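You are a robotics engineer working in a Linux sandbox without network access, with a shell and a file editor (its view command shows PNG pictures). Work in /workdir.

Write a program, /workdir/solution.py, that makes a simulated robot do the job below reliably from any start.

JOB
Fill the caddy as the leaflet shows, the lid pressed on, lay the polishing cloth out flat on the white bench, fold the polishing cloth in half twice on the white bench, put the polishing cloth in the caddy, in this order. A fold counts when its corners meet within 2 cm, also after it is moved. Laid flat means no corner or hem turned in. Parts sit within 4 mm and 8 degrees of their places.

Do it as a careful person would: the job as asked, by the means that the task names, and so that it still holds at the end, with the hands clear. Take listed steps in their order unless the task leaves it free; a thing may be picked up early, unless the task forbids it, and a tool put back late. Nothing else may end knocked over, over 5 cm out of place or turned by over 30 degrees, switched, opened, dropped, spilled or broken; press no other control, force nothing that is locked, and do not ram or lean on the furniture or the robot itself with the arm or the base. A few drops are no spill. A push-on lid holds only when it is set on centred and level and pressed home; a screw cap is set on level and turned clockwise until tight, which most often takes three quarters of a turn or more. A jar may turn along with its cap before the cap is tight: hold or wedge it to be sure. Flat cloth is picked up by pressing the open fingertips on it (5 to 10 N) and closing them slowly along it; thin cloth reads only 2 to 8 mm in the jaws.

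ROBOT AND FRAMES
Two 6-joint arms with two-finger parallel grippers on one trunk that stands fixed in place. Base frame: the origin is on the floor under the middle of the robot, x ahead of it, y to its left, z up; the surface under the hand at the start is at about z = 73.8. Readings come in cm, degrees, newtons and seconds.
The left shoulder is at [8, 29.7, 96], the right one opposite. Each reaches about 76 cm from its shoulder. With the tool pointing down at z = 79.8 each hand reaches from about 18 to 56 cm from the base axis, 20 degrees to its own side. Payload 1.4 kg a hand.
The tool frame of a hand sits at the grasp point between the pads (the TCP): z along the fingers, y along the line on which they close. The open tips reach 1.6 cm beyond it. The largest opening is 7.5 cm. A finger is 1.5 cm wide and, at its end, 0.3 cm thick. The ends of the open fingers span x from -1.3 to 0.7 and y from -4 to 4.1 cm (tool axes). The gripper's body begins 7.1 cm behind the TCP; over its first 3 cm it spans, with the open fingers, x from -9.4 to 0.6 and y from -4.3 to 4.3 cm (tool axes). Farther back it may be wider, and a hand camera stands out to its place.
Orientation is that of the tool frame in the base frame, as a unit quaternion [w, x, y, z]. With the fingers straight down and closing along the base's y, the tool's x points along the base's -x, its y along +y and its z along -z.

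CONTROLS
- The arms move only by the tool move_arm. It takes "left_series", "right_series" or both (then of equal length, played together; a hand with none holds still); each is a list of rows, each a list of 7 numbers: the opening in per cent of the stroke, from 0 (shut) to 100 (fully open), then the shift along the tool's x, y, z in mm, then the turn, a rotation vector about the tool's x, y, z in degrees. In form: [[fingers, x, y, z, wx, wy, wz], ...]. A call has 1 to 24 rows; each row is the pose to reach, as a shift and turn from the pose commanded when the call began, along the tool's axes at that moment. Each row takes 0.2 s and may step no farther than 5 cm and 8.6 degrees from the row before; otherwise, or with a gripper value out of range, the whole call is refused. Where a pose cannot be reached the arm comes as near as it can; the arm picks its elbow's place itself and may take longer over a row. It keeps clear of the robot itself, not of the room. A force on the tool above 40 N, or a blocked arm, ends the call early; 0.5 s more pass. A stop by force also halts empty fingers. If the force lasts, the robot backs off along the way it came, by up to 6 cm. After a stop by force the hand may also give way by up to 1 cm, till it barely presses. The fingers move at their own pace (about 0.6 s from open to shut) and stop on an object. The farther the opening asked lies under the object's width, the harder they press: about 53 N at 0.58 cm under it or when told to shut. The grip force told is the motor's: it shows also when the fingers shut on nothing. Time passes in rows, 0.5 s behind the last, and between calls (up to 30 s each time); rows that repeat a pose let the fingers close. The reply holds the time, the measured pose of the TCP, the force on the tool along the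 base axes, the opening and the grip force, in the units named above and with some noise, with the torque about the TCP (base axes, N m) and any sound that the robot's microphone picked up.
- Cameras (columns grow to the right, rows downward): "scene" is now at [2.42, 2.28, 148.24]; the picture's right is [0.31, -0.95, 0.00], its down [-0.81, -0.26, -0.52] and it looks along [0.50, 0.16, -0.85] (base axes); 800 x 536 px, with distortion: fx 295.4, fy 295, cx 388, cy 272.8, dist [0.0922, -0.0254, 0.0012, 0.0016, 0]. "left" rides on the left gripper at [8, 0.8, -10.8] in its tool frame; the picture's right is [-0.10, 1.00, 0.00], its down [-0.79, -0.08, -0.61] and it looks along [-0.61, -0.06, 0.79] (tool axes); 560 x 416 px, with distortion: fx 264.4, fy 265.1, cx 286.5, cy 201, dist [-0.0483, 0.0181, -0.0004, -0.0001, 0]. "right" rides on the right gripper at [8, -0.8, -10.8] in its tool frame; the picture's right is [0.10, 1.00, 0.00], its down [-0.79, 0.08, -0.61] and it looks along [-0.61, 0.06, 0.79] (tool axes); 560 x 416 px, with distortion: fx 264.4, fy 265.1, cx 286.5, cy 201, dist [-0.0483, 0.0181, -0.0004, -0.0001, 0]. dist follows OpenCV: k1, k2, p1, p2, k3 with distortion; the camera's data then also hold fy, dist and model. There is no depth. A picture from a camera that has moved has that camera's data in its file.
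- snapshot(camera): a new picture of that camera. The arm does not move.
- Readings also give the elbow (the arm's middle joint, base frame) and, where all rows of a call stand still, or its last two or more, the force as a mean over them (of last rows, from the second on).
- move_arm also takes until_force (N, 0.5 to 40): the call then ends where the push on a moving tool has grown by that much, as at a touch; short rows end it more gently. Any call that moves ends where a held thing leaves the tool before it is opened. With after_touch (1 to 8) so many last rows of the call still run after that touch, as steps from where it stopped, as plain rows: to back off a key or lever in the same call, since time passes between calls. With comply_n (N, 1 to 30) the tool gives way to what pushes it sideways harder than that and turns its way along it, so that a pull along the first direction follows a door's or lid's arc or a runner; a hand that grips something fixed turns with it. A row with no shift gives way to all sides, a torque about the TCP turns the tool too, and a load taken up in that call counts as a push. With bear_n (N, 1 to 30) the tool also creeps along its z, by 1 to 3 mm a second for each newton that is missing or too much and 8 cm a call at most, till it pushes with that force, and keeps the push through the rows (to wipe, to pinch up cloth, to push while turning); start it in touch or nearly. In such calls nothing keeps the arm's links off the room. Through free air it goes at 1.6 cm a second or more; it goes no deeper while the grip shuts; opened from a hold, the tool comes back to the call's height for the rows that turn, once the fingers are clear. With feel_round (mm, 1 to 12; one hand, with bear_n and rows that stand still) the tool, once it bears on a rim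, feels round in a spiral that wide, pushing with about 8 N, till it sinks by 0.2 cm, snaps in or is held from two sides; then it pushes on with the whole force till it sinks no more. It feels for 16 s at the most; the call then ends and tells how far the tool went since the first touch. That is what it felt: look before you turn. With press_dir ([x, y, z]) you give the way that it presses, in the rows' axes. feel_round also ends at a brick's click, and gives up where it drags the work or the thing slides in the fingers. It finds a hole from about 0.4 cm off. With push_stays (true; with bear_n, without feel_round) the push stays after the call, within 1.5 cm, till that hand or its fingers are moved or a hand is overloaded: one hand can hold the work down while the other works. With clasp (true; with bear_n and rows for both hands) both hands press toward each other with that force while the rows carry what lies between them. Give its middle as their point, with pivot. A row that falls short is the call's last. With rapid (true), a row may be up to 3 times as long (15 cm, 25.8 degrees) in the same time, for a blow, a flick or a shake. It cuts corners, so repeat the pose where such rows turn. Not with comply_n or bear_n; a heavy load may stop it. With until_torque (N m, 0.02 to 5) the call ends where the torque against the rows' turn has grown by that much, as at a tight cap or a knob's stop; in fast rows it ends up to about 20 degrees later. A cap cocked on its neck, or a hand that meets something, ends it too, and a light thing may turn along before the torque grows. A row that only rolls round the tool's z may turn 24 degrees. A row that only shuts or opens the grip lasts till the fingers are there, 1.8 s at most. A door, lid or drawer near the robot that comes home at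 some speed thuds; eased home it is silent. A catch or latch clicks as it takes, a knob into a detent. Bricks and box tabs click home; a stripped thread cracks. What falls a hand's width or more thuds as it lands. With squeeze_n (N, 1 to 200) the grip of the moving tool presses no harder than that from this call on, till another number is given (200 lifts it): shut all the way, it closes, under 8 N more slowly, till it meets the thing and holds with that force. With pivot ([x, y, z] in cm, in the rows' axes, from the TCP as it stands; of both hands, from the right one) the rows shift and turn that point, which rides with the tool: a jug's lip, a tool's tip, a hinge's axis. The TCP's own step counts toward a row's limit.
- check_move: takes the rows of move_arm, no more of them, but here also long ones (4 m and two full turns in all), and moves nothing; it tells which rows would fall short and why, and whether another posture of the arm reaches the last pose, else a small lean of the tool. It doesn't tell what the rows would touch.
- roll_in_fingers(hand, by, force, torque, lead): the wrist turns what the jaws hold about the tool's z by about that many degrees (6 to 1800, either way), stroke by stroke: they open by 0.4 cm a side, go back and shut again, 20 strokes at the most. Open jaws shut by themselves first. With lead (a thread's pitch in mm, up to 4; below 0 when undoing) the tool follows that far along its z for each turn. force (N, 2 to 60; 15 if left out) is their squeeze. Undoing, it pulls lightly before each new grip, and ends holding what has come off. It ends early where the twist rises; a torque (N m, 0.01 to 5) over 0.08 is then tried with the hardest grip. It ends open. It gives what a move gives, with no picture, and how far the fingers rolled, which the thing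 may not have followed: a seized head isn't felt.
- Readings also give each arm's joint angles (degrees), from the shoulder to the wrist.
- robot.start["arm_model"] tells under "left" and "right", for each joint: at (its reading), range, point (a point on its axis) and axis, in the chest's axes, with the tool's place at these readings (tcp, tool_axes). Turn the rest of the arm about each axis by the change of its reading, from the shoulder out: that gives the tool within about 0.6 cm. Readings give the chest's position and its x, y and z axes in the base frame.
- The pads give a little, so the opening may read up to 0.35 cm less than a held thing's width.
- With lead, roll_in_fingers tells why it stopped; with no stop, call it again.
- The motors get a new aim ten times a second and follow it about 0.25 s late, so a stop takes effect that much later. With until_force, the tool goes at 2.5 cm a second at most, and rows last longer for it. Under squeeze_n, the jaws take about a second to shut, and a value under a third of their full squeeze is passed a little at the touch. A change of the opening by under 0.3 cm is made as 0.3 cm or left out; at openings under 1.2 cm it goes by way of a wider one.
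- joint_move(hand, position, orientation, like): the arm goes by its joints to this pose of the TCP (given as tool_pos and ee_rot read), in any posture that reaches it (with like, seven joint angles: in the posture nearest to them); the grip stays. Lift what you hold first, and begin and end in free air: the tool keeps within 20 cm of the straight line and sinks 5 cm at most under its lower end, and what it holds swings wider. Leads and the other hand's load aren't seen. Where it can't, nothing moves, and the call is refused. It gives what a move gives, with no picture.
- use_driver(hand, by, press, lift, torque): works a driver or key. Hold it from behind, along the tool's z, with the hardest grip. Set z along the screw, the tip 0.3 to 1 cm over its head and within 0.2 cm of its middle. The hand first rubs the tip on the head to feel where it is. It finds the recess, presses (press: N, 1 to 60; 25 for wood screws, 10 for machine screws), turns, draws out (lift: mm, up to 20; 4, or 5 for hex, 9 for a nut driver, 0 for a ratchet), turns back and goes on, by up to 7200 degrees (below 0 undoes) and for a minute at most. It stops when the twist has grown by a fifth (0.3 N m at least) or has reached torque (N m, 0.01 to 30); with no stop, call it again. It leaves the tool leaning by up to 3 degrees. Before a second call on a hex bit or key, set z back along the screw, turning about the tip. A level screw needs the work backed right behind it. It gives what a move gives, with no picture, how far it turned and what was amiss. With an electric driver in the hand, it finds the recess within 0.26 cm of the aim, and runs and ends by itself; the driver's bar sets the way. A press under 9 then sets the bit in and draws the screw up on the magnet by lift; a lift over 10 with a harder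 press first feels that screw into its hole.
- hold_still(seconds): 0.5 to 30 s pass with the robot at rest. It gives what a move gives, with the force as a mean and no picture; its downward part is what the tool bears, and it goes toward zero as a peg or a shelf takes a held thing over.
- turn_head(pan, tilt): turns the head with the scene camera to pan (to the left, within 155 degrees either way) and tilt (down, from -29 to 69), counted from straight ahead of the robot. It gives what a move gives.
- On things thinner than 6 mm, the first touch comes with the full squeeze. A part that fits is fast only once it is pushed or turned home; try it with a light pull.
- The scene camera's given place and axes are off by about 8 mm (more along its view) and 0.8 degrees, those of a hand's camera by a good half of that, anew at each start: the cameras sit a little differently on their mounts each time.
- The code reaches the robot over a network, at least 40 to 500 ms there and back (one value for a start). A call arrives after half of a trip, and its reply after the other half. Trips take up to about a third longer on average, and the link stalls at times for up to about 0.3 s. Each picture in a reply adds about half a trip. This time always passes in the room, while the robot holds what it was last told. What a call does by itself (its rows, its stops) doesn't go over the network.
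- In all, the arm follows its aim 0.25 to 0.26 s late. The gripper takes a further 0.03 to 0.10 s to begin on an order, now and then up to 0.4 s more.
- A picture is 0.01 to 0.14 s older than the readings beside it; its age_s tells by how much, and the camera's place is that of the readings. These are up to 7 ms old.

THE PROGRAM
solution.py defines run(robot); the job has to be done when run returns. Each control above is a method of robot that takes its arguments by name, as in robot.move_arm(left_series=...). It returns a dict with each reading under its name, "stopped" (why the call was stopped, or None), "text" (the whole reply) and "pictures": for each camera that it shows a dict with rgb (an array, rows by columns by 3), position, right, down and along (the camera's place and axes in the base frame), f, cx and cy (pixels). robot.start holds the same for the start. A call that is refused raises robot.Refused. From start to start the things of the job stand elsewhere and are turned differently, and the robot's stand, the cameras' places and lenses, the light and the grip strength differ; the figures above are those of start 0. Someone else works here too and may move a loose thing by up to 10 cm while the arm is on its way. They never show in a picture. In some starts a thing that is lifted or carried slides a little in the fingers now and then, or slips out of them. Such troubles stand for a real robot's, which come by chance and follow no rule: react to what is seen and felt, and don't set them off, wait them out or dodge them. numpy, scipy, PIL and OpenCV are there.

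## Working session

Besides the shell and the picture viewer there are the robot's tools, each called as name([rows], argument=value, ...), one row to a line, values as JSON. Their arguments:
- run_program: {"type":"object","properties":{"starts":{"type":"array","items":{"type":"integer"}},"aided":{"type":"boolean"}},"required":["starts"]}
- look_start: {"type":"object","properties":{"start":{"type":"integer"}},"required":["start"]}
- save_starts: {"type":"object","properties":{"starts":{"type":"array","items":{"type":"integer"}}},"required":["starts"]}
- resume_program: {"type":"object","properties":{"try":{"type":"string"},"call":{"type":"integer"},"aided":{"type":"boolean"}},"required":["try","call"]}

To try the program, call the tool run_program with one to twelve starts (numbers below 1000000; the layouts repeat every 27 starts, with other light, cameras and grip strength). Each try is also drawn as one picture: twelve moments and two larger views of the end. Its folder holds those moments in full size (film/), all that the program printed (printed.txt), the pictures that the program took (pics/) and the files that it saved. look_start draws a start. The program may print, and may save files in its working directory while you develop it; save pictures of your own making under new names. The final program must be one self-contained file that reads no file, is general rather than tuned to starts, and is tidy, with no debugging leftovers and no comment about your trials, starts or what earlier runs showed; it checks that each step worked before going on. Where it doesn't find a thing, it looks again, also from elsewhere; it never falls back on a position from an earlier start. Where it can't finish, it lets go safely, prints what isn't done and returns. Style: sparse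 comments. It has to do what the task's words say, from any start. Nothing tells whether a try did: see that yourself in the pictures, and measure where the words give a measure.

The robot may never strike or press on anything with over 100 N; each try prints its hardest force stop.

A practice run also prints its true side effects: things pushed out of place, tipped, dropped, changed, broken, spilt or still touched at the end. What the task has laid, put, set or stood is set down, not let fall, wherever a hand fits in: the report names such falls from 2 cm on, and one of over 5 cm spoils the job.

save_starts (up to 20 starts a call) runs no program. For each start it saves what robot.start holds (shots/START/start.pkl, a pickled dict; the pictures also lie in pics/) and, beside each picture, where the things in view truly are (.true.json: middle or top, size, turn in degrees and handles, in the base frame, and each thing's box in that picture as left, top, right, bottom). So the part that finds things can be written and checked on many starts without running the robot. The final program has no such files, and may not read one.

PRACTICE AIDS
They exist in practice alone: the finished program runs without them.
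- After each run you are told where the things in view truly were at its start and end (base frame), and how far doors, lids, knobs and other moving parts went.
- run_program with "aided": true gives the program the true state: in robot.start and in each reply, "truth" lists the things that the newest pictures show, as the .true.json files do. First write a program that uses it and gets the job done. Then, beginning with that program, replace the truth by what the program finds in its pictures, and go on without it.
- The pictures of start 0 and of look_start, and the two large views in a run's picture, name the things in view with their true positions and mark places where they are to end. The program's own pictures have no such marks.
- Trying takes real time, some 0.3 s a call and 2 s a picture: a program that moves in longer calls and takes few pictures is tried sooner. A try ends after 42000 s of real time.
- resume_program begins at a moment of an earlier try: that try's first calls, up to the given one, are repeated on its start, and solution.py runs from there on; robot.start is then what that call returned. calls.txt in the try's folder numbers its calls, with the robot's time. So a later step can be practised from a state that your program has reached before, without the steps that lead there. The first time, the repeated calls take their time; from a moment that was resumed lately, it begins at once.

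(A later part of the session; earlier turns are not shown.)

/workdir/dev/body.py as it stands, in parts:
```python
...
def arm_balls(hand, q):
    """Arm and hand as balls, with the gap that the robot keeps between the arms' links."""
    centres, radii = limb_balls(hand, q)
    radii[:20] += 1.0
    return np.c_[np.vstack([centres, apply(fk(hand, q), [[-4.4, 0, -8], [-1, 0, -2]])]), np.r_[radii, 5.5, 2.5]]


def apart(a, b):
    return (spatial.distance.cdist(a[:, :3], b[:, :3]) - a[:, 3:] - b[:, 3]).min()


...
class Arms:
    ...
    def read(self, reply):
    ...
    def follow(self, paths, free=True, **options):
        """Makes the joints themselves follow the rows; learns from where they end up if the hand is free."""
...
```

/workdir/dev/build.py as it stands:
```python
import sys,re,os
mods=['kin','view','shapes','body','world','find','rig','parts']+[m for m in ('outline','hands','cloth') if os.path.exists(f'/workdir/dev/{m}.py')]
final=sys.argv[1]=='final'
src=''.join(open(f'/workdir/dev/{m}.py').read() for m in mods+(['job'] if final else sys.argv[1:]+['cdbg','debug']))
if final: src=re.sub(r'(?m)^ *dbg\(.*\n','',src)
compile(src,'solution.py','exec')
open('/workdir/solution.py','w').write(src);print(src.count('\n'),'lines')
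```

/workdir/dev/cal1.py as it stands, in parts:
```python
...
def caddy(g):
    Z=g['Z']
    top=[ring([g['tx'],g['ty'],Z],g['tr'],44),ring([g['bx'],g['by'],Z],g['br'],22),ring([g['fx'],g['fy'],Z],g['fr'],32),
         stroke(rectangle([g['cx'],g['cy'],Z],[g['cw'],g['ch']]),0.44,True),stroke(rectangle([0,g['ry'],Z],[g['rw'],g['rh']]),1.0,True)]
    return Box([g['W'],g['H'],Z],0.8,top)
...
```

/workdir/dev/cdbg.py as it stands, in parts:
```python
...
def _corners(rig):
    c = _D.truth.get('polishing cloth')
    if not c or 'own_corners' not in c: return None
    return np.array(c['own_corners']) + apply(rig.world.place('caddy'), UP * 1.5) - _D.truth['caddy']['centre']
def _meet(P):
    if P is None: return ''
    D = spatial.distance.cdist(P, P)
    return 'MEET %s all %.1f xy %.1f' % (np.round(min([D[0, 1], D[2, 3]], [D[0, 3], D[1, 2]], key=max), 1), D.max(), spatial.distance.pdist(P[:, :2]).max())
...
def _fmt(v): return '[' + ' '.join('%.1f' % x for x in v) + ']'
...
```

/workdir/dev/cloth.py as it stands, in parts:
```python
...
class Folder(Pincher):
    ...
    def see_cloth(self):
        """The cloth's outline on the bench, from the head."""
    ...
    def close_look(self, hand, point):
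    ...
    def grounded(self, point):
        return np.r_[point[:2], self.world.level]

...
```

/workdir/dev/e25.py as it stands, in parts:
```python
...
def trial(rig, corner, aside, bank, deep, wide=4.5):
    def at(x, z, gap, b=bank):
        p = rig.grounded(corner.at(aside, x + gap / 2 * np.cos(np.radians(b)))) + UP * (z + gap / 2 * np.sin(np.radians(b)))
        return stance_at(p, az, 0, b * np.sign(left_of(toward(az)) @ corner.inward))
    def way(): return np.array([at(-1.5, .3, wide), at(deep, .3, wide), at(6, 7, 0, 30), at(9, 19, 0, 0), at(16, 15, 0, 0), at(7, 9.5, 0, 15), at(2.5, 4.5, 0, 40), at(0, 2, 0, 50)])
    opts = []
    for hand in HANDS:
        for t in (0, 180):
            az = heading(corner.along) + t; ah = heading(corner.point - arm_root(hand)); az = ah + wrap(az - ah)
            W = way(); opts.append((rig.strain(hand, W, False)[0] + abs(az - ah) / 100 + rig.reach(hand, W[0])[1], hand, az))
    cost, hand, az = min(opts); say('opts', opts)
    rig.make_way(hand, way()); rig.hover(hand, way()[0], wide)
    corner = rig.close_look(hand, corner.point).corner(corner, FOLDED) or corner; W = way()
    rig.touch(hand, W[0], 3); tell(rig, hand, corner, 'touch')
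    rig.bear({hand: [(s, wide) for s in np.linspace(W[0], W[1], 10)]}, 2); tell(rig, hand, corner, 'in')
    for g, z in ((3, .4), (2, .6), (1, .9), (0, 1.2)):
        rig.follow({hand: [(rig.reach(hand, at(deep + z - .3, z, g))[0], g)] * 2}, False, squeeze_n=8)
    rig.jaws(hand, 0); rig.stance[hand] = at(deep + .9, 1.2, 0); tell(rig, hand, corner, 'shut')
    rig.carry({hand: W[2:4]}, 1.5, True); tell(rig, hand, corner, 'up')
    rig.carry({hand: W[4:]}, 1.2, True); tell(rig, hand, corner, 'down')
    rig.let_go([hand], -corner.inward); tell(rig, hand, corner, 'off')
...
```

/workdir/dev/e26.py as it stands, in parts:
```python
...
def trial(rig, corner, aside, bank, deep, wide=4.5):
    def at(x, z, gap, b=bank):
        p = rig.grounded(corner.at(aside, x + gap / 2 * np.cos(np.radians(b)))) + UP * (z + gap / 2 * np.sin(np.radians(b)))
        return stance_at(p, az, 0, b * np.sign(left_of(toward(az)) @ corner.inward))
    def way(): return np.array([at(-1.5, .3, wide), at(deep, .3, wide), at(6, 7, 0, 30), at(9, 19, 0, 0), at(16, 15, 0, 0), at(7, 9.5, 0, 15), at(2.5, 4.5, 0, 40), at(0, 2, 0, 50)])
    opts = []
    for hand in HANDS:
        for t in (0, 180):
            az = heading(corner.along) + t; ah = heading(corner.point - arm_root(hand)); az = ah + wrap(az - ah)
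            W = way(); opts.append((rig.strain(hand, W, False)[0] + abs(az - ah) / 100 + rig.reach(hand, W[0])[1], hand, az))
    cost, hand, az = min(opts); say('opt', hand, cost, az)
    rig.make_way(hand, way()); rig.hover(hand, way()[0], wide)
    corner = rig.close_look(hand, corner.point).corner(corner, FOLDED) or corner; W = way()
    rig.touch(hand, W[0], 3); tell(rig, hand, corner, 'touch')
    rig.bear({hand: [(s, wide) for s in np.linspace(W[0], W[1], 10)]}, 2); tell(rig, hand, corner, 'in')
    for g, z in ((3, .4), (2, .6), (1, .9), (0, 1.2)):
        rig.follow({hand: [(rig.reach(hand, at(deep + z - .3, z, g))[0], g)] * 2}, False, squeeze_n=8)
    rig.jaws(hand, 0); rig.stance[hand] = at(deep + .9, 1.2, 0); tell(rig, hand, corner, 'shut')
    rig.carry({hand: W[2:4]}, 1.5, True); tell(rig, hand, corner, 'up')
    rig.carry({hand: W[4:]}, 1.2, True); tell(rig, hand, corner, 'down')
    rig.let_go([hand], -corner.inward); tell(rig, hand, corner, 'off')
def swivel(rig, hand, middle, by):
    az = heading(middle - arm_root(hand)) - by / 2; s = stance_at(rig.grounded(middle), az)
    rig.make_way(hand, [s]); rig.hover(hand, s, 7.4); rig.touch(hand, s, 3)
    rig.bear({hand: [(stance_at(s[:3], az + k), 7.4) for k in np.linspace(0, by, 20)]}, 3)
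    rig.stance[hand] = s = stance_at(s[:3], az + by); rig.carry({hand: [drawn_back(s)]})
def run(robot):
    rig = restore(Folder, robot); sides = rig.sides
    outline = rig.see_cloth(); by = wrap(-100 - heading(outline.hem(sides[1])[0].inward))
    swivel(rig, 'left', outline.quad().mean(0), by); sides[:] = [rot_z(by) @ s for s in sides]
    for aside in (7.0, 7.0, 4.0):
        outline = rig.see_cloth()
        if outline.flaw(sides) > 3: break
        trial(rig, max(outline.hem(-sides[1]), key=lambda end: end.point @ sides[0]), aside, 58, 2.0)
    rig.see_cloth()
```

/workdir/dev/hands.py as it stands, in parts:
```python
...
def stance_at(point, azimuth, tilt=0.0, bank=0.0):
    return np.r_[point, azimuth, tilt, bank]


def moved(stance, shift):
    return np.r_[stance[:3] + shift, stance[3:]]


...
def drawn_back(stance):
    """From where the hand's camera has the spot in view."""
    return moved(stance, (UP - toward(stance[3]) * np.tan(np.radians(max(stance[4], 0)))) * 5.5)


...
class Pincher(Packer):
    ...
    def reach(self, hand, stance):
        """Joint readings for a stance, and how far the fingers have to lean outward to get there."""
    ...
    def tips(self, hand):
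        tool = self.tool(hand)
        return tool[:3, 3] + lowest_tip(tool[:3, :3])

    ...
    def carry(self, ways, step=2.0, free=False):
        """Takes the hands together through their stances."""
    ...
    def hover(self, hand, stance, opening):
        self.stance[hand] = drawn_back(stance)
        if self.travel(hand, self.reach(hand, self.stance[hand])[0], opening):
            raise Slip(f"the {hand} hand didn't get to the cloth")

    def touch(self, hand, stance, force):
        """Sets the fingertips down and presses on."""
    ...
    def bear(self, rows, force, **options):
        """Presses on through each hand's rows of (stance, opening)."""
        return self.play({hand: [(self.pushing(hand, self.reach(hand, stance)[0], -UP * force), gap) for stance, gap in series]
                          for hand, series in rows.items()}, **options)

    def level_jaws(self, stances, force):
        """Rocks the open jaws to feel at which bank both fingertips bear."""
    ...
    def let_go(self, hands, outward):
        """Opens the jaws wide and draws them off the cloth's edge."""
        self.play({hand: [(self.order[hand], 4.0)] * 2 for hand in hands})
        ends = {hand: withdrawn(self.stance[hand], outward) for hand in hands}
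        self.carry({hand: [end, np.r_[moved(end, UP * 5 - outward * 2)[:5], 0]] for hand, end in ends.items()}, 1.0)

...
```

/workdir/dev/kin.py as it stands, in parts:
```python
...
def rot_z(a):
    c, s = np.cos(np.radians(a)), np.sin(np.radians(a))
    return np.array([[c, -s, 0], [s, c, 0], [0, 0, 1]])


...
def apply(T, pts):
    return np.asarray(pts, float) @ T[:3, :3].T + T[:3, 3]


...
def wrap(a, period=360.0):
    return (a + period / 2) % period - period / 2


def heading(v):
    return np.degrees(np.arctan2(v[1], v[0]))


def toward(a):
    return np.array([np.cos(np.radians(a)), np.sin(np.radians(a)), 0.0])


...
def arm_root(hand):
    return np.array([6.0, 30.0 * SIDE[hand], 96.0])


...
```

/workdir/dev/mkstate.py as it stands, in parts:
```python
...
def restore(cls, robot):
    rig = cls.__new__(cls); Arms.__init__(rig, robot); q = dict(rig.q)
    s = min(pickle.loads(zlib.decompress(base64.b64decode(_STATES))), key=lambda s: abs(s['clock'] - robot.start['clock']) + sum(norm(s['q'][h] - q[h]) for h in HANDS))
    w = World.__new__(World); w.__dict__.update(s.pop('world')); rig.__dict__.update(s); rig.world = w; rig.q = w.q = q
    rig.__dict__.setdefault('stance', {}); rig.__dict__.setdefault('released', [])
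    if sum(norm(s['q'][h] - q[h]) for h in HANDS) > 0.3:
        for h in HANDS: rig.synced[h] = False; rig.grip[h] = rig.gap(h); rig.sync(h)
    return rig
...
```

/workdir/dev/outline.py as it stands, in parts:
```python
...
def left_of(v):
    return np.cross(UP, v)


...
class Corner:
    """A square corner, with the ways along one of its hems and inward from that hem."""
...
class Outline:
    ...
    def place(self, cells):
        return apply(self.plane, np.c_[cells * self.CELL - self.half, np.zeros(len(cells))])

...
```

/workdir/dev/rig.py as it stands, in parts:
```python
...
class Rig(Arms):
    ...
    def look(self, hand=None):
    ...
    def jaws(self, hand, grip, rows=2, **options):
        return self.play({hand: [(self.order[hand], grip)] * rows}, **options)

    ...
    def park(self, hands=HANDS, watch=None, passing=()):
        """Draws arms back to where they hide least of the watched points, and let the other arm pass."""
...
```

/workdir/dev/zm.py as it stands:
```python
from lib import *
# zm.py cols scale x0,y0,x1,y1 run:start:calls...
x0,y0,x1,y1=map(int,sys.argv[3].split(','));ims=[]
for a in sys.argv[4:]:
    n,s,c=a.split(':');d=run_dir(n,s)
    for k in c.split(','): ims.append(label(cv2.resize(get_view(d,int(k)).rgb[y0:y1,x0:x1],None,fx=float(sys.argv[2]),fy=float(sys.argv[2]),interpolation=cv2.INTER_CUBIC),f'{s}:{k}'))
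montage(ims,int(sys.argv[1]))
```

resume_program(try="072_start62", call=351, aided=true)

```text
start 62: the program ran to its end; ended at 839 s after 85 calls; force stops 0; side effects: none; picture: runs/091_start62/film.png
truly, at the start (base frame, cm): caddy middle [43.3, -35.8, 74.8], turned 95.0 degrees; beeswax tin middle [40.4, -9.2, 75.5], turned -154.0 degrees; round wax brush middle [62.6, -11.0, 78.8], turned -18.0 degrees; small oil flask middle [43.5, -20.6, 77.4], turned 171.0 degrees; cork block middle [62.1, 7.3, 75.7], turned 7.0 degrees; tin lid middle [54.2, 1.4, 73.8], turned 74.0 degrees; polishing cloth middle [45.7, 29.8, 75.3], its own corners [[49.3, 26.7, 73.4], [53.8, 34.4, 76.4], [46.0, 34.9, 74.5], [32.7, 26.7, 73.4]], 24% lying open; white bench top [60.1, -1.3, 73.3], turned -88.0 degrees; caddy top [47.2, -35.4, 73.9], turned 95.0 degrees; brush stand middle [53.6, -14.5, 74.5], turned -88.0 degrees
truly, at the end (base frame, cm): caddy middle [43.3, -35.8, 74.8], turned 95.0 degrees; beeswax tin middle [33.1, -43.9, 76.1], turned 151.0 degrees; round wax brush middle [32.6, -38.7, 79.4], turned -82.0 degrees; small oil flask middle [32.3, -34.3, 78.0], turned -144.0 degrees; cork block middle [31.7, -28.9, 76.3], turned -84.0 degrees; tin lid middle [33.1, -43.9, 78.0], turned 10.0 degrees; polishing cloth middle [39.7, -0.5, 74.0], its own corners [[32.3, 6.4, 73.9], [32.5, 5.9, 74.2], [31.6, 3.4, 73.4], [32.8, 6.3, 73.7]], 26% lying open; white bench top [60.1, -1.3, 73.3], turned -88.0 degrees; caddy top [47.2, -35.4, 73.9], turned 95.0 degrees
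G26 G26 G24 G26 G25 real 315s
```

```bash
cd /workdir/dev && ./ll 200 6 0.75
```

```text
3 701s CLOTH 2 area 0.26 flaw 0.60 [ 0.8  0.3  0.2 -0.1] 0.90 0.10 open 0.26 [0.9 1.9 0.1 0.6] MEET [1.3 1.4] all 1.9 xy 1.7
13 725s CLOTH 2 area 0.26 flaw 0.68 [ 0.2  0.2 -0.   0. ] 1.00 0.10 open 0.27 [0.9 1.9 0.1 0.6] MEET [1.3 1.5] all 1.9 xy 1.6
13 725s opt right 0.58 -7.06
19 735s T touch 4.52 tip [7.0 -0.2 2.5] [-0.5 -0.5 0.0] [0.3 0.0 1.0] [-0.4 -0.2 -0.8] [0.7 0.7 -0.3] MEET [1.3 1.5] all 1.9 xy 1.6
21 738s T in 4.52 tip [7.6 2.1 2.5] [-0.5 -0.5 0.0] [0.3 0.0 0.9] [-0.4 -0.2 -0.8] [0.7 0.7 -0.2] MEET [1.3 1.5] all 1.8 xy 1.6
27 744s T shut 0.52 tip [7.0 2.8 1.3] [-0.6 -0.5 0.0] [0.3 0.1 0.9] [-0.4 -0.3 -0.7] [0.7 0.7 -0.3] MEET [1.4 1.5] all 1.8 xy 1.7
29 748s T up 0.48 tip [7.0 9.2 18.7] [-0.5 0.2 0.0] [-0.3 1.4 0.4] [0.3 -2.0 -0.0] [0.5 0.5 -0.4] MEET [1.2 2.5] all 3.4 xy 3.4
32 754s T down 0.48 tip [6.9 0.0 2.1] [-0.3 0.6 0.1] [-0.3 0.6 0.4] [-0.3 -2.0 -0.3] [0.9 0.8 -0.2] MEET [1.2 2.7] all 3.1 xy 3.1
35 759s T off 3.98 tip [7.0 -1.8 9.1] [-0.3 0.6 0.1] [-0.3 0.4 0.5] [-0.3 -1.8 -0.4] [0.9 0.9 -0.1] MEET [1.2 2.4] all 3.0 xy 3.0
37 763s CLOTH 2 area 0.24 flaw 0.58 [-0.3 -0.7 -0.5  0.4] 0.80 0.60 open 0.25 [0.6 1.  0.1 0.4] MEET [1.2 2.4] all 3.0 xy 3.0
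37 763s opt right 0.50 -3.93
43 773s T touch 4.44 tip [7.0 -0.3 2.4] [-0.2 0.6 0.1] [-0.3 0.4 0.5] [-0.6 -1.8 -0.4] [1.0 0.7 -0.1] MEET [1.2 2.4] all 3.0 xy 3.0
45 776s T in 4.44 tip [7.7 1.8 2.5] [-0.2 0.6 0.1] [-0.3 0.4 0.5] [-0.6 -1.8 -0.4] [1.0 0.7 -0.2] MEET [1.2 2.4] all 3.0 xy 3.0
51 782s T shut 0.44 tip [7.0 2.9 1.3] [-0.3 0.6 0.1] [-0.3 0.4 0.4] [-0.5 -1.7 -0.3] [1.0 0.7 -0.2] MEET [1.3 2.3] all 2.8 xy 2.8
53 786s T up 0.42 tip [6.9 9.0 18.2] [-0.2 0.4 -0.5] [-0.8 1.2 0.2] [0.7 -2.5 0.8] [0.4 0.8 -0.5] MEET [1.2 3.6] all 4.1 xy 4.0
56 793s T down 0.40 tip [7.1 0.1 2.2] [0.0 0.8 0.0] [-0.1 0.5 0.5] [-0.6 -2.2 -0.4] [0.7 0.8 -0.2] MEET [0.7 2.9] all 3.3 xy 3.3
59 797s T off 4.00 tip [7.0 -2.0 8.9] [-0.0 0.9 0.0] [-0.1 0.4 0.5] [-0.6 -2.1 -0.4] [0.8 0.9 -0.2] MEET [0.8 2.7] all 3.3 xy 3.3
61 801s CLOTH 2 area 0.26 flaw 0.65 [-0.2 -0.3  0.3  0.8] 1.00 0.20 open 0.26 [0.5 1.  0.1 0.3] MEET [0.8 2.7] all 3.3 xy 3.3
61 801s opt right 0.36 4.62
67 811s T touch 4.48 tip [4.0 -0.3 2.4] [0.1 0.9 0.0] [-0.1 0.4 0.5] [-1.0 -1.9 -0.4] [0.9 0.7 -0.2] MEET [0.8 2.7] all 3.3 xy 3.3
69 814s T in 4.50 tip [4.8 1.9 2.5] [0.1 0.8 0.0] [-0.1 0.4 0.5] [-1.0 -2.0 -0.4] [0.9 0.7 -0.2] MEET [0.8 2.8] all 3.4 xy 3.4
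75 820s T shut 0.32 tip [4.2 3.0 1.5] [0.1 0.8 0.0] [0.0 0.4 0.5] [-1.1 -1.9 -0.3] [0.9 0.7 -0.2] MEET [0.8 2.6] all 3.2 xy 3.2
77 823s T up 0.32 tip [4.1 9.1 18.6] [0.0 0.3 -0.7] [0.0 1.2 0.0] [-0.9 -1.5 1.5] [0.9 0.1 -0.9] MEET [0.9 3.2] all 3.4 xy 2.8
80 830s T down 0.32 tip [4.1 -0.1 2.1] [0.2 0.9 0.1] [0.4 0.4 0.4] [-1.3 -1.9 -0.4] [0.6 0.6 -0.1] MEET [0.6 3. ] all 3.2 xy 3.2
83 834s T off 4.02 tip [3.9 -1.7 8.9] [0.2 0.9 0.1] [0.3 0.3 0.4] [-1.2 -1.9 -0.4] [0.7 0.7 -0.1] MEET [0.5 2.8] all 3.2 xy 3.1
85 838s CLOTH 2 area 0.25 flaw 0.89 [ 0.6 -1.1 -0.1  1.2] 1.10 0.60 open 0.26 [0.6 0.9 0.1 0.4] MEET [0.5 2.8] all 3.2 xy 3.1
```

View /workdir/v/a.png

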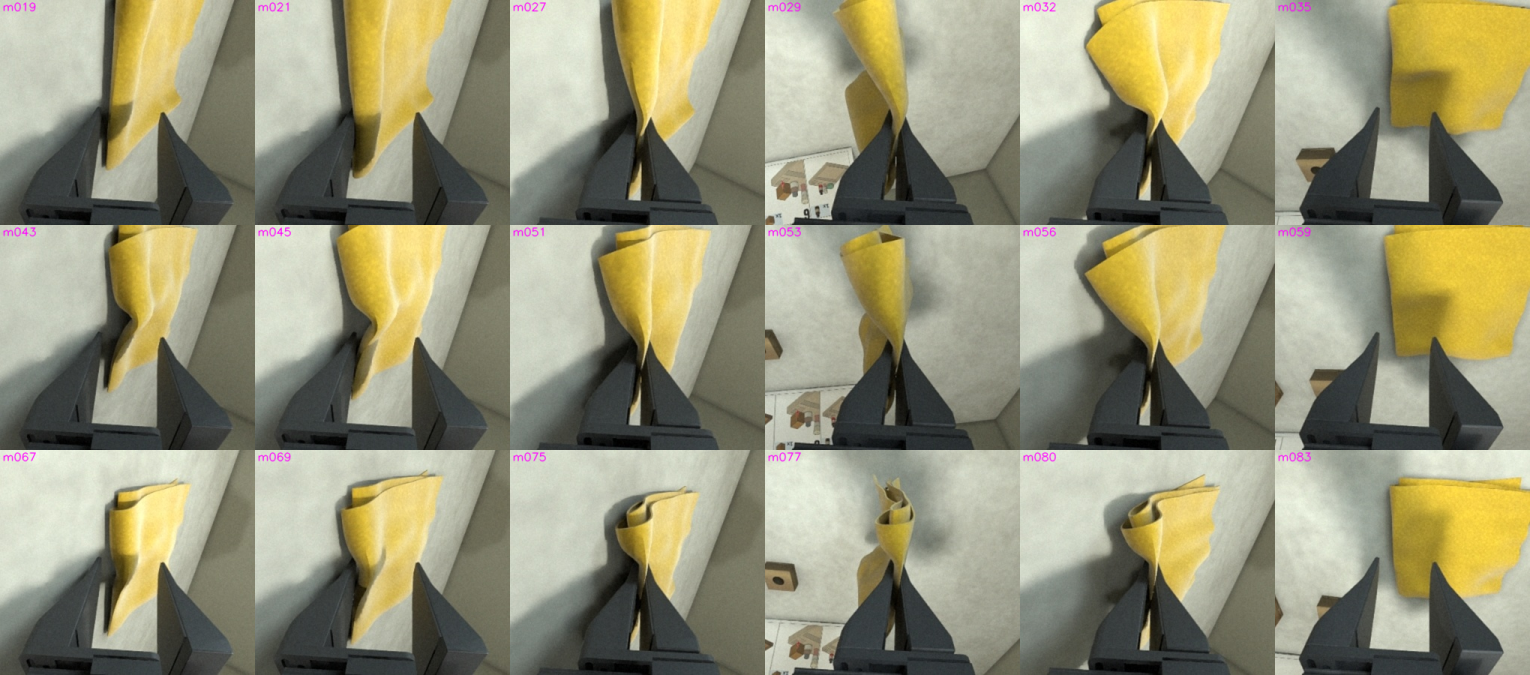

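```bash
cd /workdir/dev && cat > e27.py <<'EOF'
SCOOP, MOUTH, DEEP = 55, 4.5, 2.5
def tell(rig, hand, corner, tag):
    v = rig.look(hand); cv2.imwrite('m%03d.jpg' % _D.calls, v.rgb[20:320, 115:455, ::-1]); P = _corners(rig); A = np.array([corner.along, corner.inward, UP])
    say('T', tag, '%.2f' % rig.gap(hand), 'tip', _fmt(A @ (rig.tips(hand) - rig.grounded(corner.point))), *[_fmt(A @ (p - rig.grounded(corner.point))) for p in P], _meet(P))
def at(rig, corner, aside, az, x, z, gap, b=SCOOP):
    p = rig.grounded(corner.at(aside, x + gap / 2 * np.cos(np.radians(b)))) + UP * (z + gap / 2 * np.sin(np.radians(b)))
    return stance_at(p, az, 0, b * np.sign(left_of(toward(az)) @ corner.inward))
def near_az(corner, hand):
    ah = heading(corner.point - arm_root(hand)); return ah + wrap(heading(corner.along) - ah, 180)
def regrip(rig, hand, corner, aside, inside=3.5, narrow=5.0):
    other = OTHER[hand]
    def arch(c): return stance_at(rig.grounded(c.at(aside, inside)), heading(-c.inward), 35)
    def B(c, *a): return at(rig, c, aside, near_az(c, hand), *a)
    say('room', apart(arm_balls(hand, rig.reach(hand, B(corner, DEEP, .3, MOUTH))[0]), arm_balls(other, rig.reach(other, arch(corner))[0])), rig.reach(hand, B(corner, DEEP, .3, MOUTH))[1], rig.reach(other, arch(corner))[1])
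    rig.hover(hand, B(corner, -2.5, .3, MOUTH), MOUTH)
    c = rig.close_look(hand, corner.point).corner(corner, FOLDED) or corner; tell(rig, hand, c, 'before')
    rig.hover(other, arch(corner), 7.4)
    a = arch(rig.close_look(other, corner.point).corner(corner, FOLDED) or corner)
    rig.touch(hand, B(c, -1.5, .3, MOUTH), 2)
    rig.touch(other, a, 6); a = rig.level_jaws({other: a}, 6)[other]
    rig.bear({other: [(a, g) for g in np.r_[np.linspace(7.4, narrow, 4), narrow]]}, 6, squeeze_n=12); tell(rig, hand, c, 'arch')
    rig.bear({hand: [(B(c, x, .3, MOUTH), MOUTH) for x in np.linspace(-1.5, DEEP, 10)]}, 1); tell(rig, hand, c, 'in')
    rig.bear({other: [(a, g) for g in np.r_[np.linspace(narrow, 7.0, 4), 7.0]]}, 6)
    for g, z in ((3, .4), (2, .6), (1, .8), (0, 1.0)):
        rig.follow({hand: [(rig.reach(hand, B(c, DEEP, z, g))[0], g)] * 2}, False, squeeze_n=8)
    rig.jaws(hand, 0); rig.stance[hand] = B(c, DEEP, 1.0, 0)
    rig.carry({other: [drawn_back(a)]}); tell(rig, hand, c, 'shut'); rig.park([other])
    return c
def run(robot):
    rig = restore(Folder, robot); sides = rig.sides; aside = 6.0
    outline = rig.see_cloth(); u = -rig.site[:3, 1]
    corner, mate = (max(outline.hem(s), key=lambda end: end.point @ sides[0]) for s in (-u, u))
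    hand = 'left'; c = regrip(rig, hand, corner, aside); az = near_az(c, hand); drag = 13
    def B(c, *a): return at(rig, c, aside, az + wrap(heading(c.along) - az, 180), *a)
    rig.carry({hand: [B(c, DEEP - drag, 3.5, 0, 35), B(c, 7 - drag, 8, 0, 20)]}, 1.2, True); tell(rig, hand, c, 'drag')
    mate = Corner(mate.point - c.inward * (drag + 1), mate.along, mate.inward)
    for part in (ARC[:2], ARC[2:3], ARC[3:]):
        rig.carry({hand: [B(mate, 2.2 + x, 2.2 + z, 0, 50 * k) for x, z, k in part]}, 1.2, True); say('lean', rig.reach(hand, rig.stance[hand])[1])
        if part[-1][0]: mate = rig.close_look(hand, mate.point).corner(mate, FOLDED) or mate
        tell(rig, hand, mate, 'arc')
    rig.let_go([hand], -mate.inward); tell(rig, hand, mate, 'off'); sides.append(-mate.inward)
    outline = rig.see_cloth(); hand = 'right'; aside = 7.0
    c = regrip(rig, hand, max(outline.hem(sides[1]), key=lambda end: end.point @ sides[0]), aside); az = near_az(c, hand)
    rig.carry({hand: [B(c, 6, 7, 0, 30), B(c, 9, 19, 0, 0)]}, 1.5, True); tell(rig, hand, c, 'up')
    rig.carry({hand: [B(c, 18, 15, 0, 0), B(c, 9, 9.5, 0, 15), B(c, 4.5, 4.5, 0, 40), B(c, 2, 2, 0, 50)]}, 1.2, True); tell(rig, hand, c, 'down')
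    rig.let_go([hand], -c.inward); tell(rig, hand, c, 'off'); rig.see_cloth()
EOF
python build.py state e27
```

```text
2872 lines
```

resume_program(try="080_start62", call=283, aided=true)

```text
start 62: the program ran to its end; ended at 652 s after 82 calls; force stops 0; side effects: none; picture: runs/092_start62/film.png
truly, at the start (base frame, cm): caddy middle [43.3, -35.8, 74.8], turned 95.0 degrees; beeswax tin middle [40.4, -9.2, 75.5], turned -154.0 degrees; round wax brush middle [62.6, -11.0, 78.8], turned -18.0 degrees; small oil flask middle [43.5, -20.6, 77.4], turned 171.0 degrees; cork block middle [62.1, 7.3, 75.7], turned 7.0 degrees; tin lid middle [54.2, 1.4, 73.8], turned 74.0 degrees; polishing cloth middle [45.7, 29.8, 75.3], its own corners [[49.3, 26.7, 73.4], [53.8, 34.4, 76.4], [46.0, 34.9, 74.5], [32.7, 26.7, 73.4]], 24% lying open; white bench top [60.1, -1.3, 73.3], turned -88.0 degrees; caddy top [47.2, -35.4, 73.9], turned 95.0 degrees; brush stand middle [53.6, -14.5, 74.5], turned -88.0 degrees
truly, at the end (base frame, cm): caddy middle [43.3, -35.8, 74.8], turned 95.0 degrees; beeswax tin middle [33.1, -43.9, 76.1], turned 151.0 degrees; round wax brush middle [32.6, -38.7, 79.4], turned -82.0 degrees; small oil flask middle [32.3, -34.3, 78.0], turned -144.0 degrees; cork block middle [31.7, -28.9, 76.3], turned -84.0 degrees; tin lid middle [33.1, -43.9, 78.0], turned 10.0 degrees; polishing cloth middle [40.0, 13.6, 74.2], its own corners [[33.2, 6.3, 73.9], [32.5, 6.3, 73.8], [32.3, 6.7, 73.4], [33.2, 15.9, 73.7]], 25% lying open; white bench top [60.1, -1.3, 73.3], turned -88.0 degrees; caddy top [47.2, -35.4, 73.9], turned 95.0 degrees
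F51 G26 G26 real 322s
```

```bash
cd /workdir/dev && ./ll 200 6 0.85
```

```text
3 526s CLOTH 1 area 0.51 flaw 0.55 [ 0.4  0.2 -0.4  0.5] 0.80 0.40 open 0.51 [0.2 0.5 0.5 0.1] MEET [1.5 1.3] all 30.1 xy 30.1
3 526s room -1.22 0 0
6 531s T before 4.48 tip [5.8 -1.1 7.8] [-0.3 0.1 0.2] [-0.1 1.6 0.5] [-0.3 30.2 0.5] [-0.7 29.0 0.1] MEET [1.5 1.3] all 30.1 xy 30.1
18 550s T arch 4.44 tip [6.1 -0.4 2.0] [-0.0 -0.8 0.1] [0.5 0.8 0.5] [-0.0 29.7 0.5] [-0.4 28.6 0.1] MEET [1.7 1.2] all 30.5 xy 30.5
20 553s T in 4.40 tip [6.6 0.8 1.9] [0.8 -0.7 0.1] [1.1 0.8 0.5] [-0.0 29.7 0.5] [-0.4 28.6 0.1] MEET [1.7 1.2] all 30.4 xy 30.4
28 563s T shut 0.32 tip [6.0 2.5 0.9] [1.6 0.8 0.1] [0.8 1.7 0.9] [-0.1 29.7 0.6] [-0.5 28.6 0.1] MEET [1.4 1.3] all 28.9 xy 28.9
32 574s T drag 0.32 tip [6.1 -5.9 7.9] [2.4 -8.3 7.8] [1.0 -7.7 8.6] [-2.4 16.7 0.7] [-2.7 15.6 0.1] MEET [1.7 1.3] all 26.4 xy 25.4
33 576s lean 0
35 576s T arc 0.32 tip [6.6 14.0 10.0] [1.8 15.4 10.7] [0.8 13.9 11.5] [-0.2 0.1 0.6] [-0.6 1.1 0.1] MEET [2.  1.2] all 18.4 xy 15.4
36 579s lean 0
38 579s T arc 0.32 tip [6.3 7.4 7.3] [1.5 7.8 8.4] [0.8 6.0 8.3] [0.1 -0.2 0.6] [-0.3 0.9 0.1] MEET [1.9 1.2] all 11.2 xy 8.1
39 582s lean 16
40 582s T arc 0.32 tip [6.0 2.3 2.3] [1.3 2.4 2.6] [1.0 0.3 1.9] [0.1 -0.2 0.5] [-0.3 0.9 0.1] MEET [2.3 1.2] all 3.6 xy 2.9
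43 586s T off 4.02 tip [6.1 0.4 9.0] [1.4 -0.1 2.2] [0.7 -0.1 0.9] [0.1 -0.2 0.4] [-0.3 0.9 0.1] MEET [1.5 1.2] all 2.9 xy 1.9
45 590s CLOTH 2 area 0.26 flaw 0.79 [ 1.  -0.1 -0.2  0.3] 0.80 0.20 open 0.27 [2.2 0.9 0.4 0.1] MEET [1.5 1.2] all 2.9 xy 1.9
45 590s room -0.50 0 0
48 597s T before 4.58 tip [7.0 -1.2 7.1] [1.9 -0.1 2.2] [1.2 -0.2 0.9] [0.6 -0.2 0.4] [0.2 0.9 0.1] MEET [1.5 1.2] all 2.9 xy 1.9
61 616s T arch 4.56 tip [7.1 -0.1 2.5] [4.1 -0.2 0.5] [3.1 -0.6 0.4] [2.6 -0.8 0.3] [2.0 0.1 0.1] MEET [1.  1.1] all 2.1 xy 2.1
63 619s T in 4.52 tip [7.4 1.4 2.6] [4.7 0.6 0.5] [3.7 0.2 0.4] [3.3 -0.1 0.4] [2.6 0.8 0.1] MEET [1.1 1.1] all 2.2 xy 2.1
71 629s T shut 0.38 tip [7.0 2.7 1.2] [2.6 1.8 1.6] [2.3 0.6 0.7] [2.3 0.2 0.3] [1.7 1.1 0.1] MEET [1.5 1.1] all 2.0 xy 1.6
74 636s T up 0.38 tip [6.9 9.1 18.6] [2.1 9.7 18.8] [1.4 9.2 18.6] [1.0 8.4 17.8] [-0.2 2.9 2.1] MEET [ 0.9 16.7] all 18.2 xy 7.1
77 643s T down 0.38 tip [6.9 2.1 2.1] [2.4 1.2 2.3] [1.7 0.8 1.2] [1.3 1.2 0.6] [1.4 10.5 0.4] MEET [1.3 9.3] all 9.7 xy 9.7
80 648s T off 3.98 tip [7.0 0.2 9.1] [2.3 1.0 0.6] [1.6 1.0 0.5] [1.3 1.4 0.1] [1.5 10.6 0.4] MEET [0.7 9.2] all 9.6 xy 9.6
82 652s CLOTH 2 area 0.26 flaw 0.42 [-0.5  0.1  0.4  0.3] 0.60 0.30 open 0.25 [0.6 0.5 0.1 0.4] MEET [0.7 9.2] all 9.6 xy 9.6
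```

View /workdir/v/a.png

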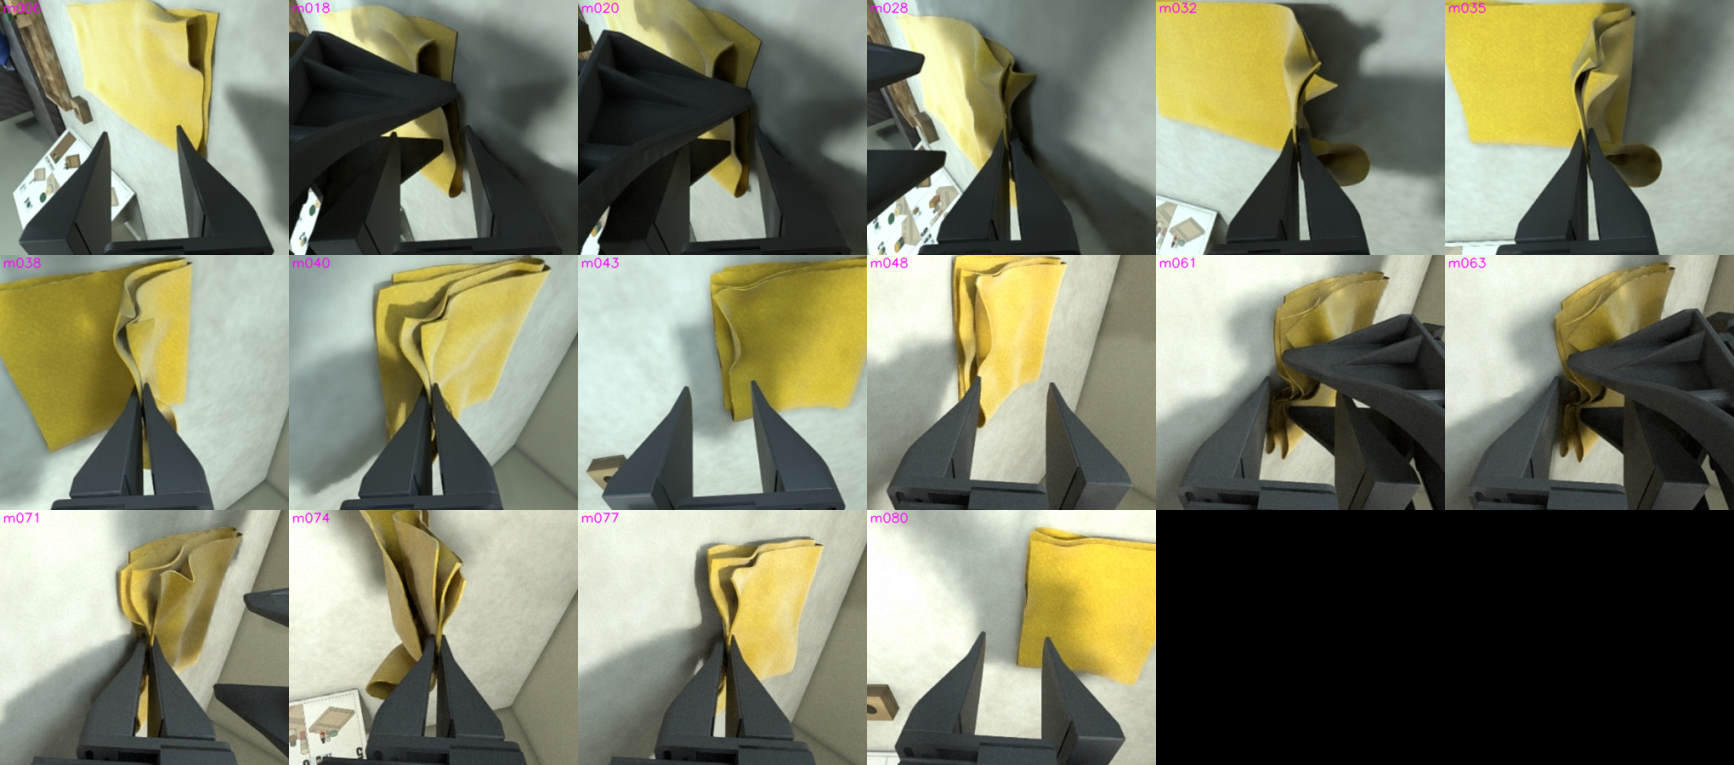

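```bash
cd /workdir/dev && python zm.py 4 2.6 200,70,370,260 92:62:18,20,61,63
```

```text
(no output)
```

View /workdir/v/a.png

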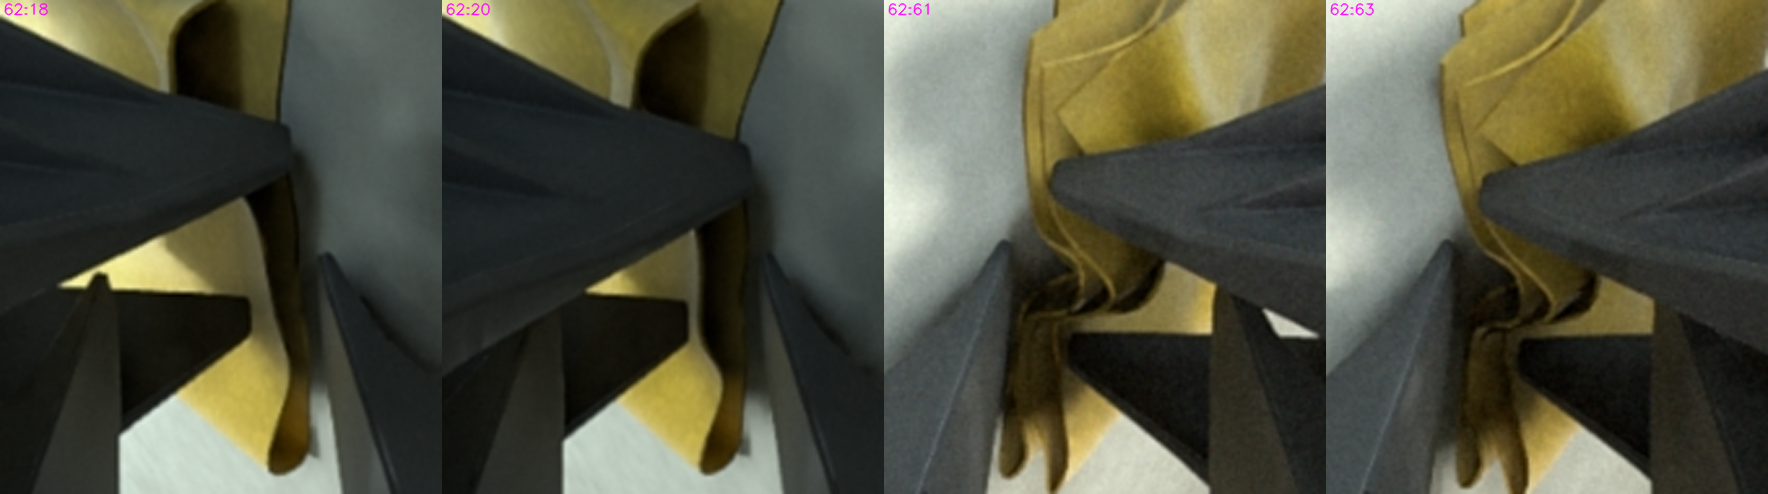

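```bash
cd /workdir/dev && python - <<'EOF'
s=open('e26.py').read()
a=s.index("    rig.carry({hand: W[4:]}, 1.2, True)");b=s.index("def swivel")
s=s[:a]+'''    caddy = rig.world.place("caddy"); u = caddy[:3, 0] * np.sign(caddy[1, 0]); turn = wrap(heading(u) - heading(corner.inward)); az += turn
    along, inward = np.array([corner.along, corner.inward]) @ rot_z(turn).T
    corner = Corner(apply(caddy, TRAY_MIDDLE) - (along + inward) * CLOTH_SIDE / 4, along, inward)
    for part in ([(24, 19, 0), (24, 14, 0)], [(16, 13.8, 0)], [(12, 12.7, 15), (9.5, 10.8, 30)], [(6.5, 7.3, 50)], [(3.6, 4.5, 55), (1.8, 2.8, 50)]):
        rig.carry({hand: [at(x, z, 0, b) for x, z, b in part]}, 1.2, True); tell(rig, hand, corner, 'rim'); say(_fmt(np.array([along, inward, UP]) @ (_corners(rig).mean(0) - rig.grounded(corner.point))))
    rig.let_go([hand], -corner.inward); tell(rig, hand, corner, 'off')
'''+s[b:]
s=s.replace("(7.0, 7.0, 4.0)","(6.0,)").replace("    rig.see_cloth()\n","    dbg('end', rig)\n").replace("; tell(rig, hand, corner, 'touch')","").replace("; tell(rig, hand, corner, 'in')","")
open('e28.py','w').write(s)
EOF
python build.py state e28
```

```text
2868 lines
```

resume_program(try="072_start62", call=351, aided=true)

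```text
start 62: the program ran to its end; ended at 768 s after 42 calls; force stops 0; side effects: none; picture: runs/093_start62/film.png
truly, at the start (base frame, cm): caddy middle [43.3, -35.8, 74.8], turned 95.0 degrees; beeswax tin middle [40.4, -9.2, 75.5], turned -154.0 degrees; round wax brush middle [62.6, -11.0, 78.8], turned -18.0 degrees; small oil flask middle [43.5, -20.6, 77.4], turned 171.0 degrees; cork block middle [62.1, 7.3, 75.7], turned 7.0 degrees; tin lid middle [54.2, 1.4, 73.8], turned 74.0 degrees; polishing cloth middle [45.7, 29.8, 75.3], its own corners [[49.3, 26.7, 73.4], [53.8, 34.4, 76.4], [46.0, 34.9, 74.5], [32.7, 26.7, 73.4]], 24% lying open; white bench top [60.1, -1.3, 73.3], turned -88.0 degrees; caddy top [47.2, -35.4, 73.9], turned 95.0 degrees; brush stand middle [53.6, -14.5, 74.5], turned -88.0 degrees
truly, at the end (base frame, cm): caddy middle [43.3, -36.0, 74.8], turned 95.0 degrees; beeswax tin middle [33.1, -44.0, 76.1], turned 150.0 degrees; round wax brush middle [32.6, -38.9, 79.4], turned -83.0 degrees; small oil flask middle [32.3, -34.4, 78.0], turned -144.0 degrees; cork block middle [31.8, -29.0, 76.3], turned -84.0 degrees; tin lid middle [33.1, -44.0, 78.0], turned 10.0 degrees; polishing cloth middle [47.5, -37.1, 74.9], its own corners [[39.4, -33.0, 74.0], [40.0, -31.0, 74.2], [40.5, -34.4, 74.0], [40.5, -31.9, 74.0]], 24% lying open; white bench top [60.1, -1.3, 73.3], turned -88.0 degrees; caddy top [47.3, -35.7, 73.9], turned 95.0 degrees; brush stand middle [53.6, -14.5, 74.5], turned -88.0 degrees; sawdust sack middle [36.6, -78.5, 82.5]; leaflet middle [77.6, -17.3, 86.6], turned -88.0 degrees
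G26 G26 MEET [2.1 2.5] all 3.4 xy 3.4 real 147s
```

```bash
cd /workdir/dev && ./ll 200 8 0.7
```

```text
3 701s CLOTH 2 area 0.26 flaw 0.61 [ 0.8  0.3  0.2 -0.1] 0.90 0.10 open 0.26 [0.9 1.9 0.1 0.6] MEET [1.3 1.4] all 1.9 xy 1.7
13 724s CLOTH 2 area 0.26 flaw 0.68 [ 0.1  0.2 -0.   0.1] 1.00 0.20 open 0.27 [0.9 1.9 0.1 0.6] MEET [1.3 1.5] all 1.9 xy 1.6
13 724s opt right 0.57 -6.53
25 743s T shut 0.40 tip [6.3 3.1 1.5] [-0.5 -0.6 0.1] [0.2 0.1 0.9] [-0.4 -0.2 -0.7] [0.6 0.7 -0.3] MEET [1.2 1.5] all 1.8 xy 1.7
27 747s T up 0.40 tip [6.0 8.9 18.3] [-0.6 0.0 0.1] [-0.5 1.4 0.3] [0.6 -1.9 0.0] [0.5 0.5 -0.5] MEET [1.3 2.5] all 3.5 xy 3.5
30 755s T rim 0.38 tip [6.2 23.8 14.2] [-0.5 0.1 0.2] [-0.3 1.6 0.3] [0.3 -1.9 0.2] [0.6 0.3 -0.6] MEET [1.5 2.3] all 3.5 xy 3.5
30 755s [0.2 22.7 2.9]
32 757s T rim 0.38 tip [5.8 16.1 13.5] [-0.5 -0.1 0.2] [0.2 0.6 0.2] [-0.3 -0.7 0.2] [0.6 0.1 -0.5] MEET [1.4 1.3] all 1.4 xy 1.3
32 757s [-1.2 18.8 3.0]
34 759s T rim 0.38 tip [5.9 9.4 11.1] [-0.4 -0.4 -0.0] [-0.3 1.0 0.1] [0.5 -1.6 -0.0] [0.2 1.0 -0.0] MEET [1.4 2.6] all 2.7 xy 2.7
34 759s [0.5 10.8 0.7]
36 761s T rim 0.38 tip [6.2 6.5 7.5] [-0.3 -0.5 0.1] [-0.5 1.4 0.2] [0.6 -1.8 -0.2] [0.3 0.9 -0.1] MEET [1.9 2.6] all 3.4 xy 3.4
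36 761s [0.4 11.1 0.9]
38 763s T rim 0.38 tip [6.1 1.9 2.9] [-0.8 -0.3 -0.1] [0.1 1.6 0.2] [0.2 -1.9 -0.1] [0.4 0.6 -0.1] MEET [2.1 2.5] all 3.5 xy 3.5
38 763s [0.6 11.2 0.8]
41 768s T off 3.98 tip [6.1 -0.0 9.5] [-0.7 -0.4 -0.0] [0.0 1.6 0.1] [0.2 -1.9 -0.0] [0.5 0.6 -0.0] MEET [2.1 2.5] all 3.4 xy 3.4
42 768s END MEET [2.1 2.5] all 3.4 xy 3.4
```

View /workdir/v/a.png

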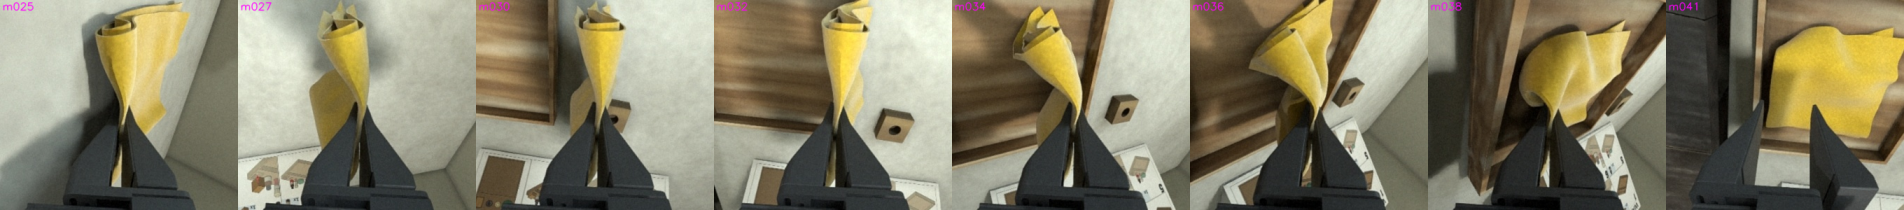

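```bash
cd /workdir/dev && python - <<'EOF'
s=open('e28.py').read()
s=s.replace("    rig.carry({hand: W[2:4]}, 1.5, True); tell(rig, hand, corner, 'up')\n","    rig.carry({hand: [at(0, 5.5, 0, 65)]}, 1.0, True); tell(rig, hand, corner, 'up')\n")
a=s.index("    for part in");b=s.index("        rig.carry({hand: [at(x, z")
s=s[:a]+"    for part in ([(34, 5, 65)], [(22, 5, 65)], [(14, 5, 65)], [(8, 5, 65)], [(4, 4.5, 60)], [(1.8, 2.8, 50)]):\n"+s[b:]
s=s.replace("[at(x, z, 0, b) for x, z, b in part]","[moved(at(x, z, 0, b), np.array([-0.22 * min(x - 1.8, 22), 0, 0])) for x, z, b in part]")
open('e29.py','w').write(s)
EOF
python build.py state e29
```

```text
2868 lines
```

resume_program(try="072_start62", call=351, aided=true)

```text
start 62: the program ran to its end; ended at 765 s after 43 calls; force stops 0; side effects: none; picture: runs/094_start62/film.png
truly, at the start (base frame, cm): caddy middle [43.3, -35.8, 74.8], turned 95.0 degrees; beeswax tin middle [40.4, -9.2, 75.5], turned -154.0 degrees; round wax brush middle [62.6, -11.0, 78.8], turned -18.0 degrees; small oil flask middle [43.5, -20.6, 77.4], turned 171.0 degrees; cork block middle [62.1, 7.3, 75.7], turned 7.0 degrees; tin lid middle [54.2, 1.4, 73.8], turned 74.0 degrees; polishing cloth middle [45.7, 29.8, 75.3], its own corners [[49.3, 26.7, 73.4], [53.8, 34.4, 76.4], [46.0, 34.9, 74.5], [32.7, 26.7, 73.4]], 24% lying open; white bench top [60.1, -1.3, 73.3], turned -88.0 degrees; caddy top [47.2, -35.4, 73.9], turned 95.0 degrees; brush stand middle [53.6, -14.5, 74.5], turned -88.0 degrees
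truly, at the end (base frame, cm): caddy middle [42.4, -37.6, 74.8], turned 101.0 degrees; beeswax tin middle [33.3, -46.8, 76.1], turned 136.0 degrees; round wax brush middle [32.2, -41.5, 79.4], turned -85.0 degrees; small oil flask middle [31.3, -37.2, 78.0], turned -145.0 degrees; cork block middle [30.3, -31.8, 76.3], turned -78.0 degrees; tin lid middle [33.3, -46.8, 78.0], turned -5.0 degrees; polishing cloth middle [46.8, -37.3, 74.3], its own corners [[39.1, -30.9, 74.8], [39.6, -30.8, 75.3], [39.7, -30.7, 74.0], [40.4, -30.0, 74.5]], 27% lying open; white bench top [60.1, -1.3, 73.3], turned -88.0 degrees; caddy top [46.4, -36.9, 73.9], turned 101.0 degrees; brush stand middle [53.6, -14.5, 74.5], turned -88.0 degrees; sawdust sack middle [36.6, -78.5, 82.5]; leaflet middle [77.6, -17.3, 86.6], turned -88.0 degrees
G26 G26 MEET [0.7 1.1] all 1.6 xy 1.6 real 119s
```

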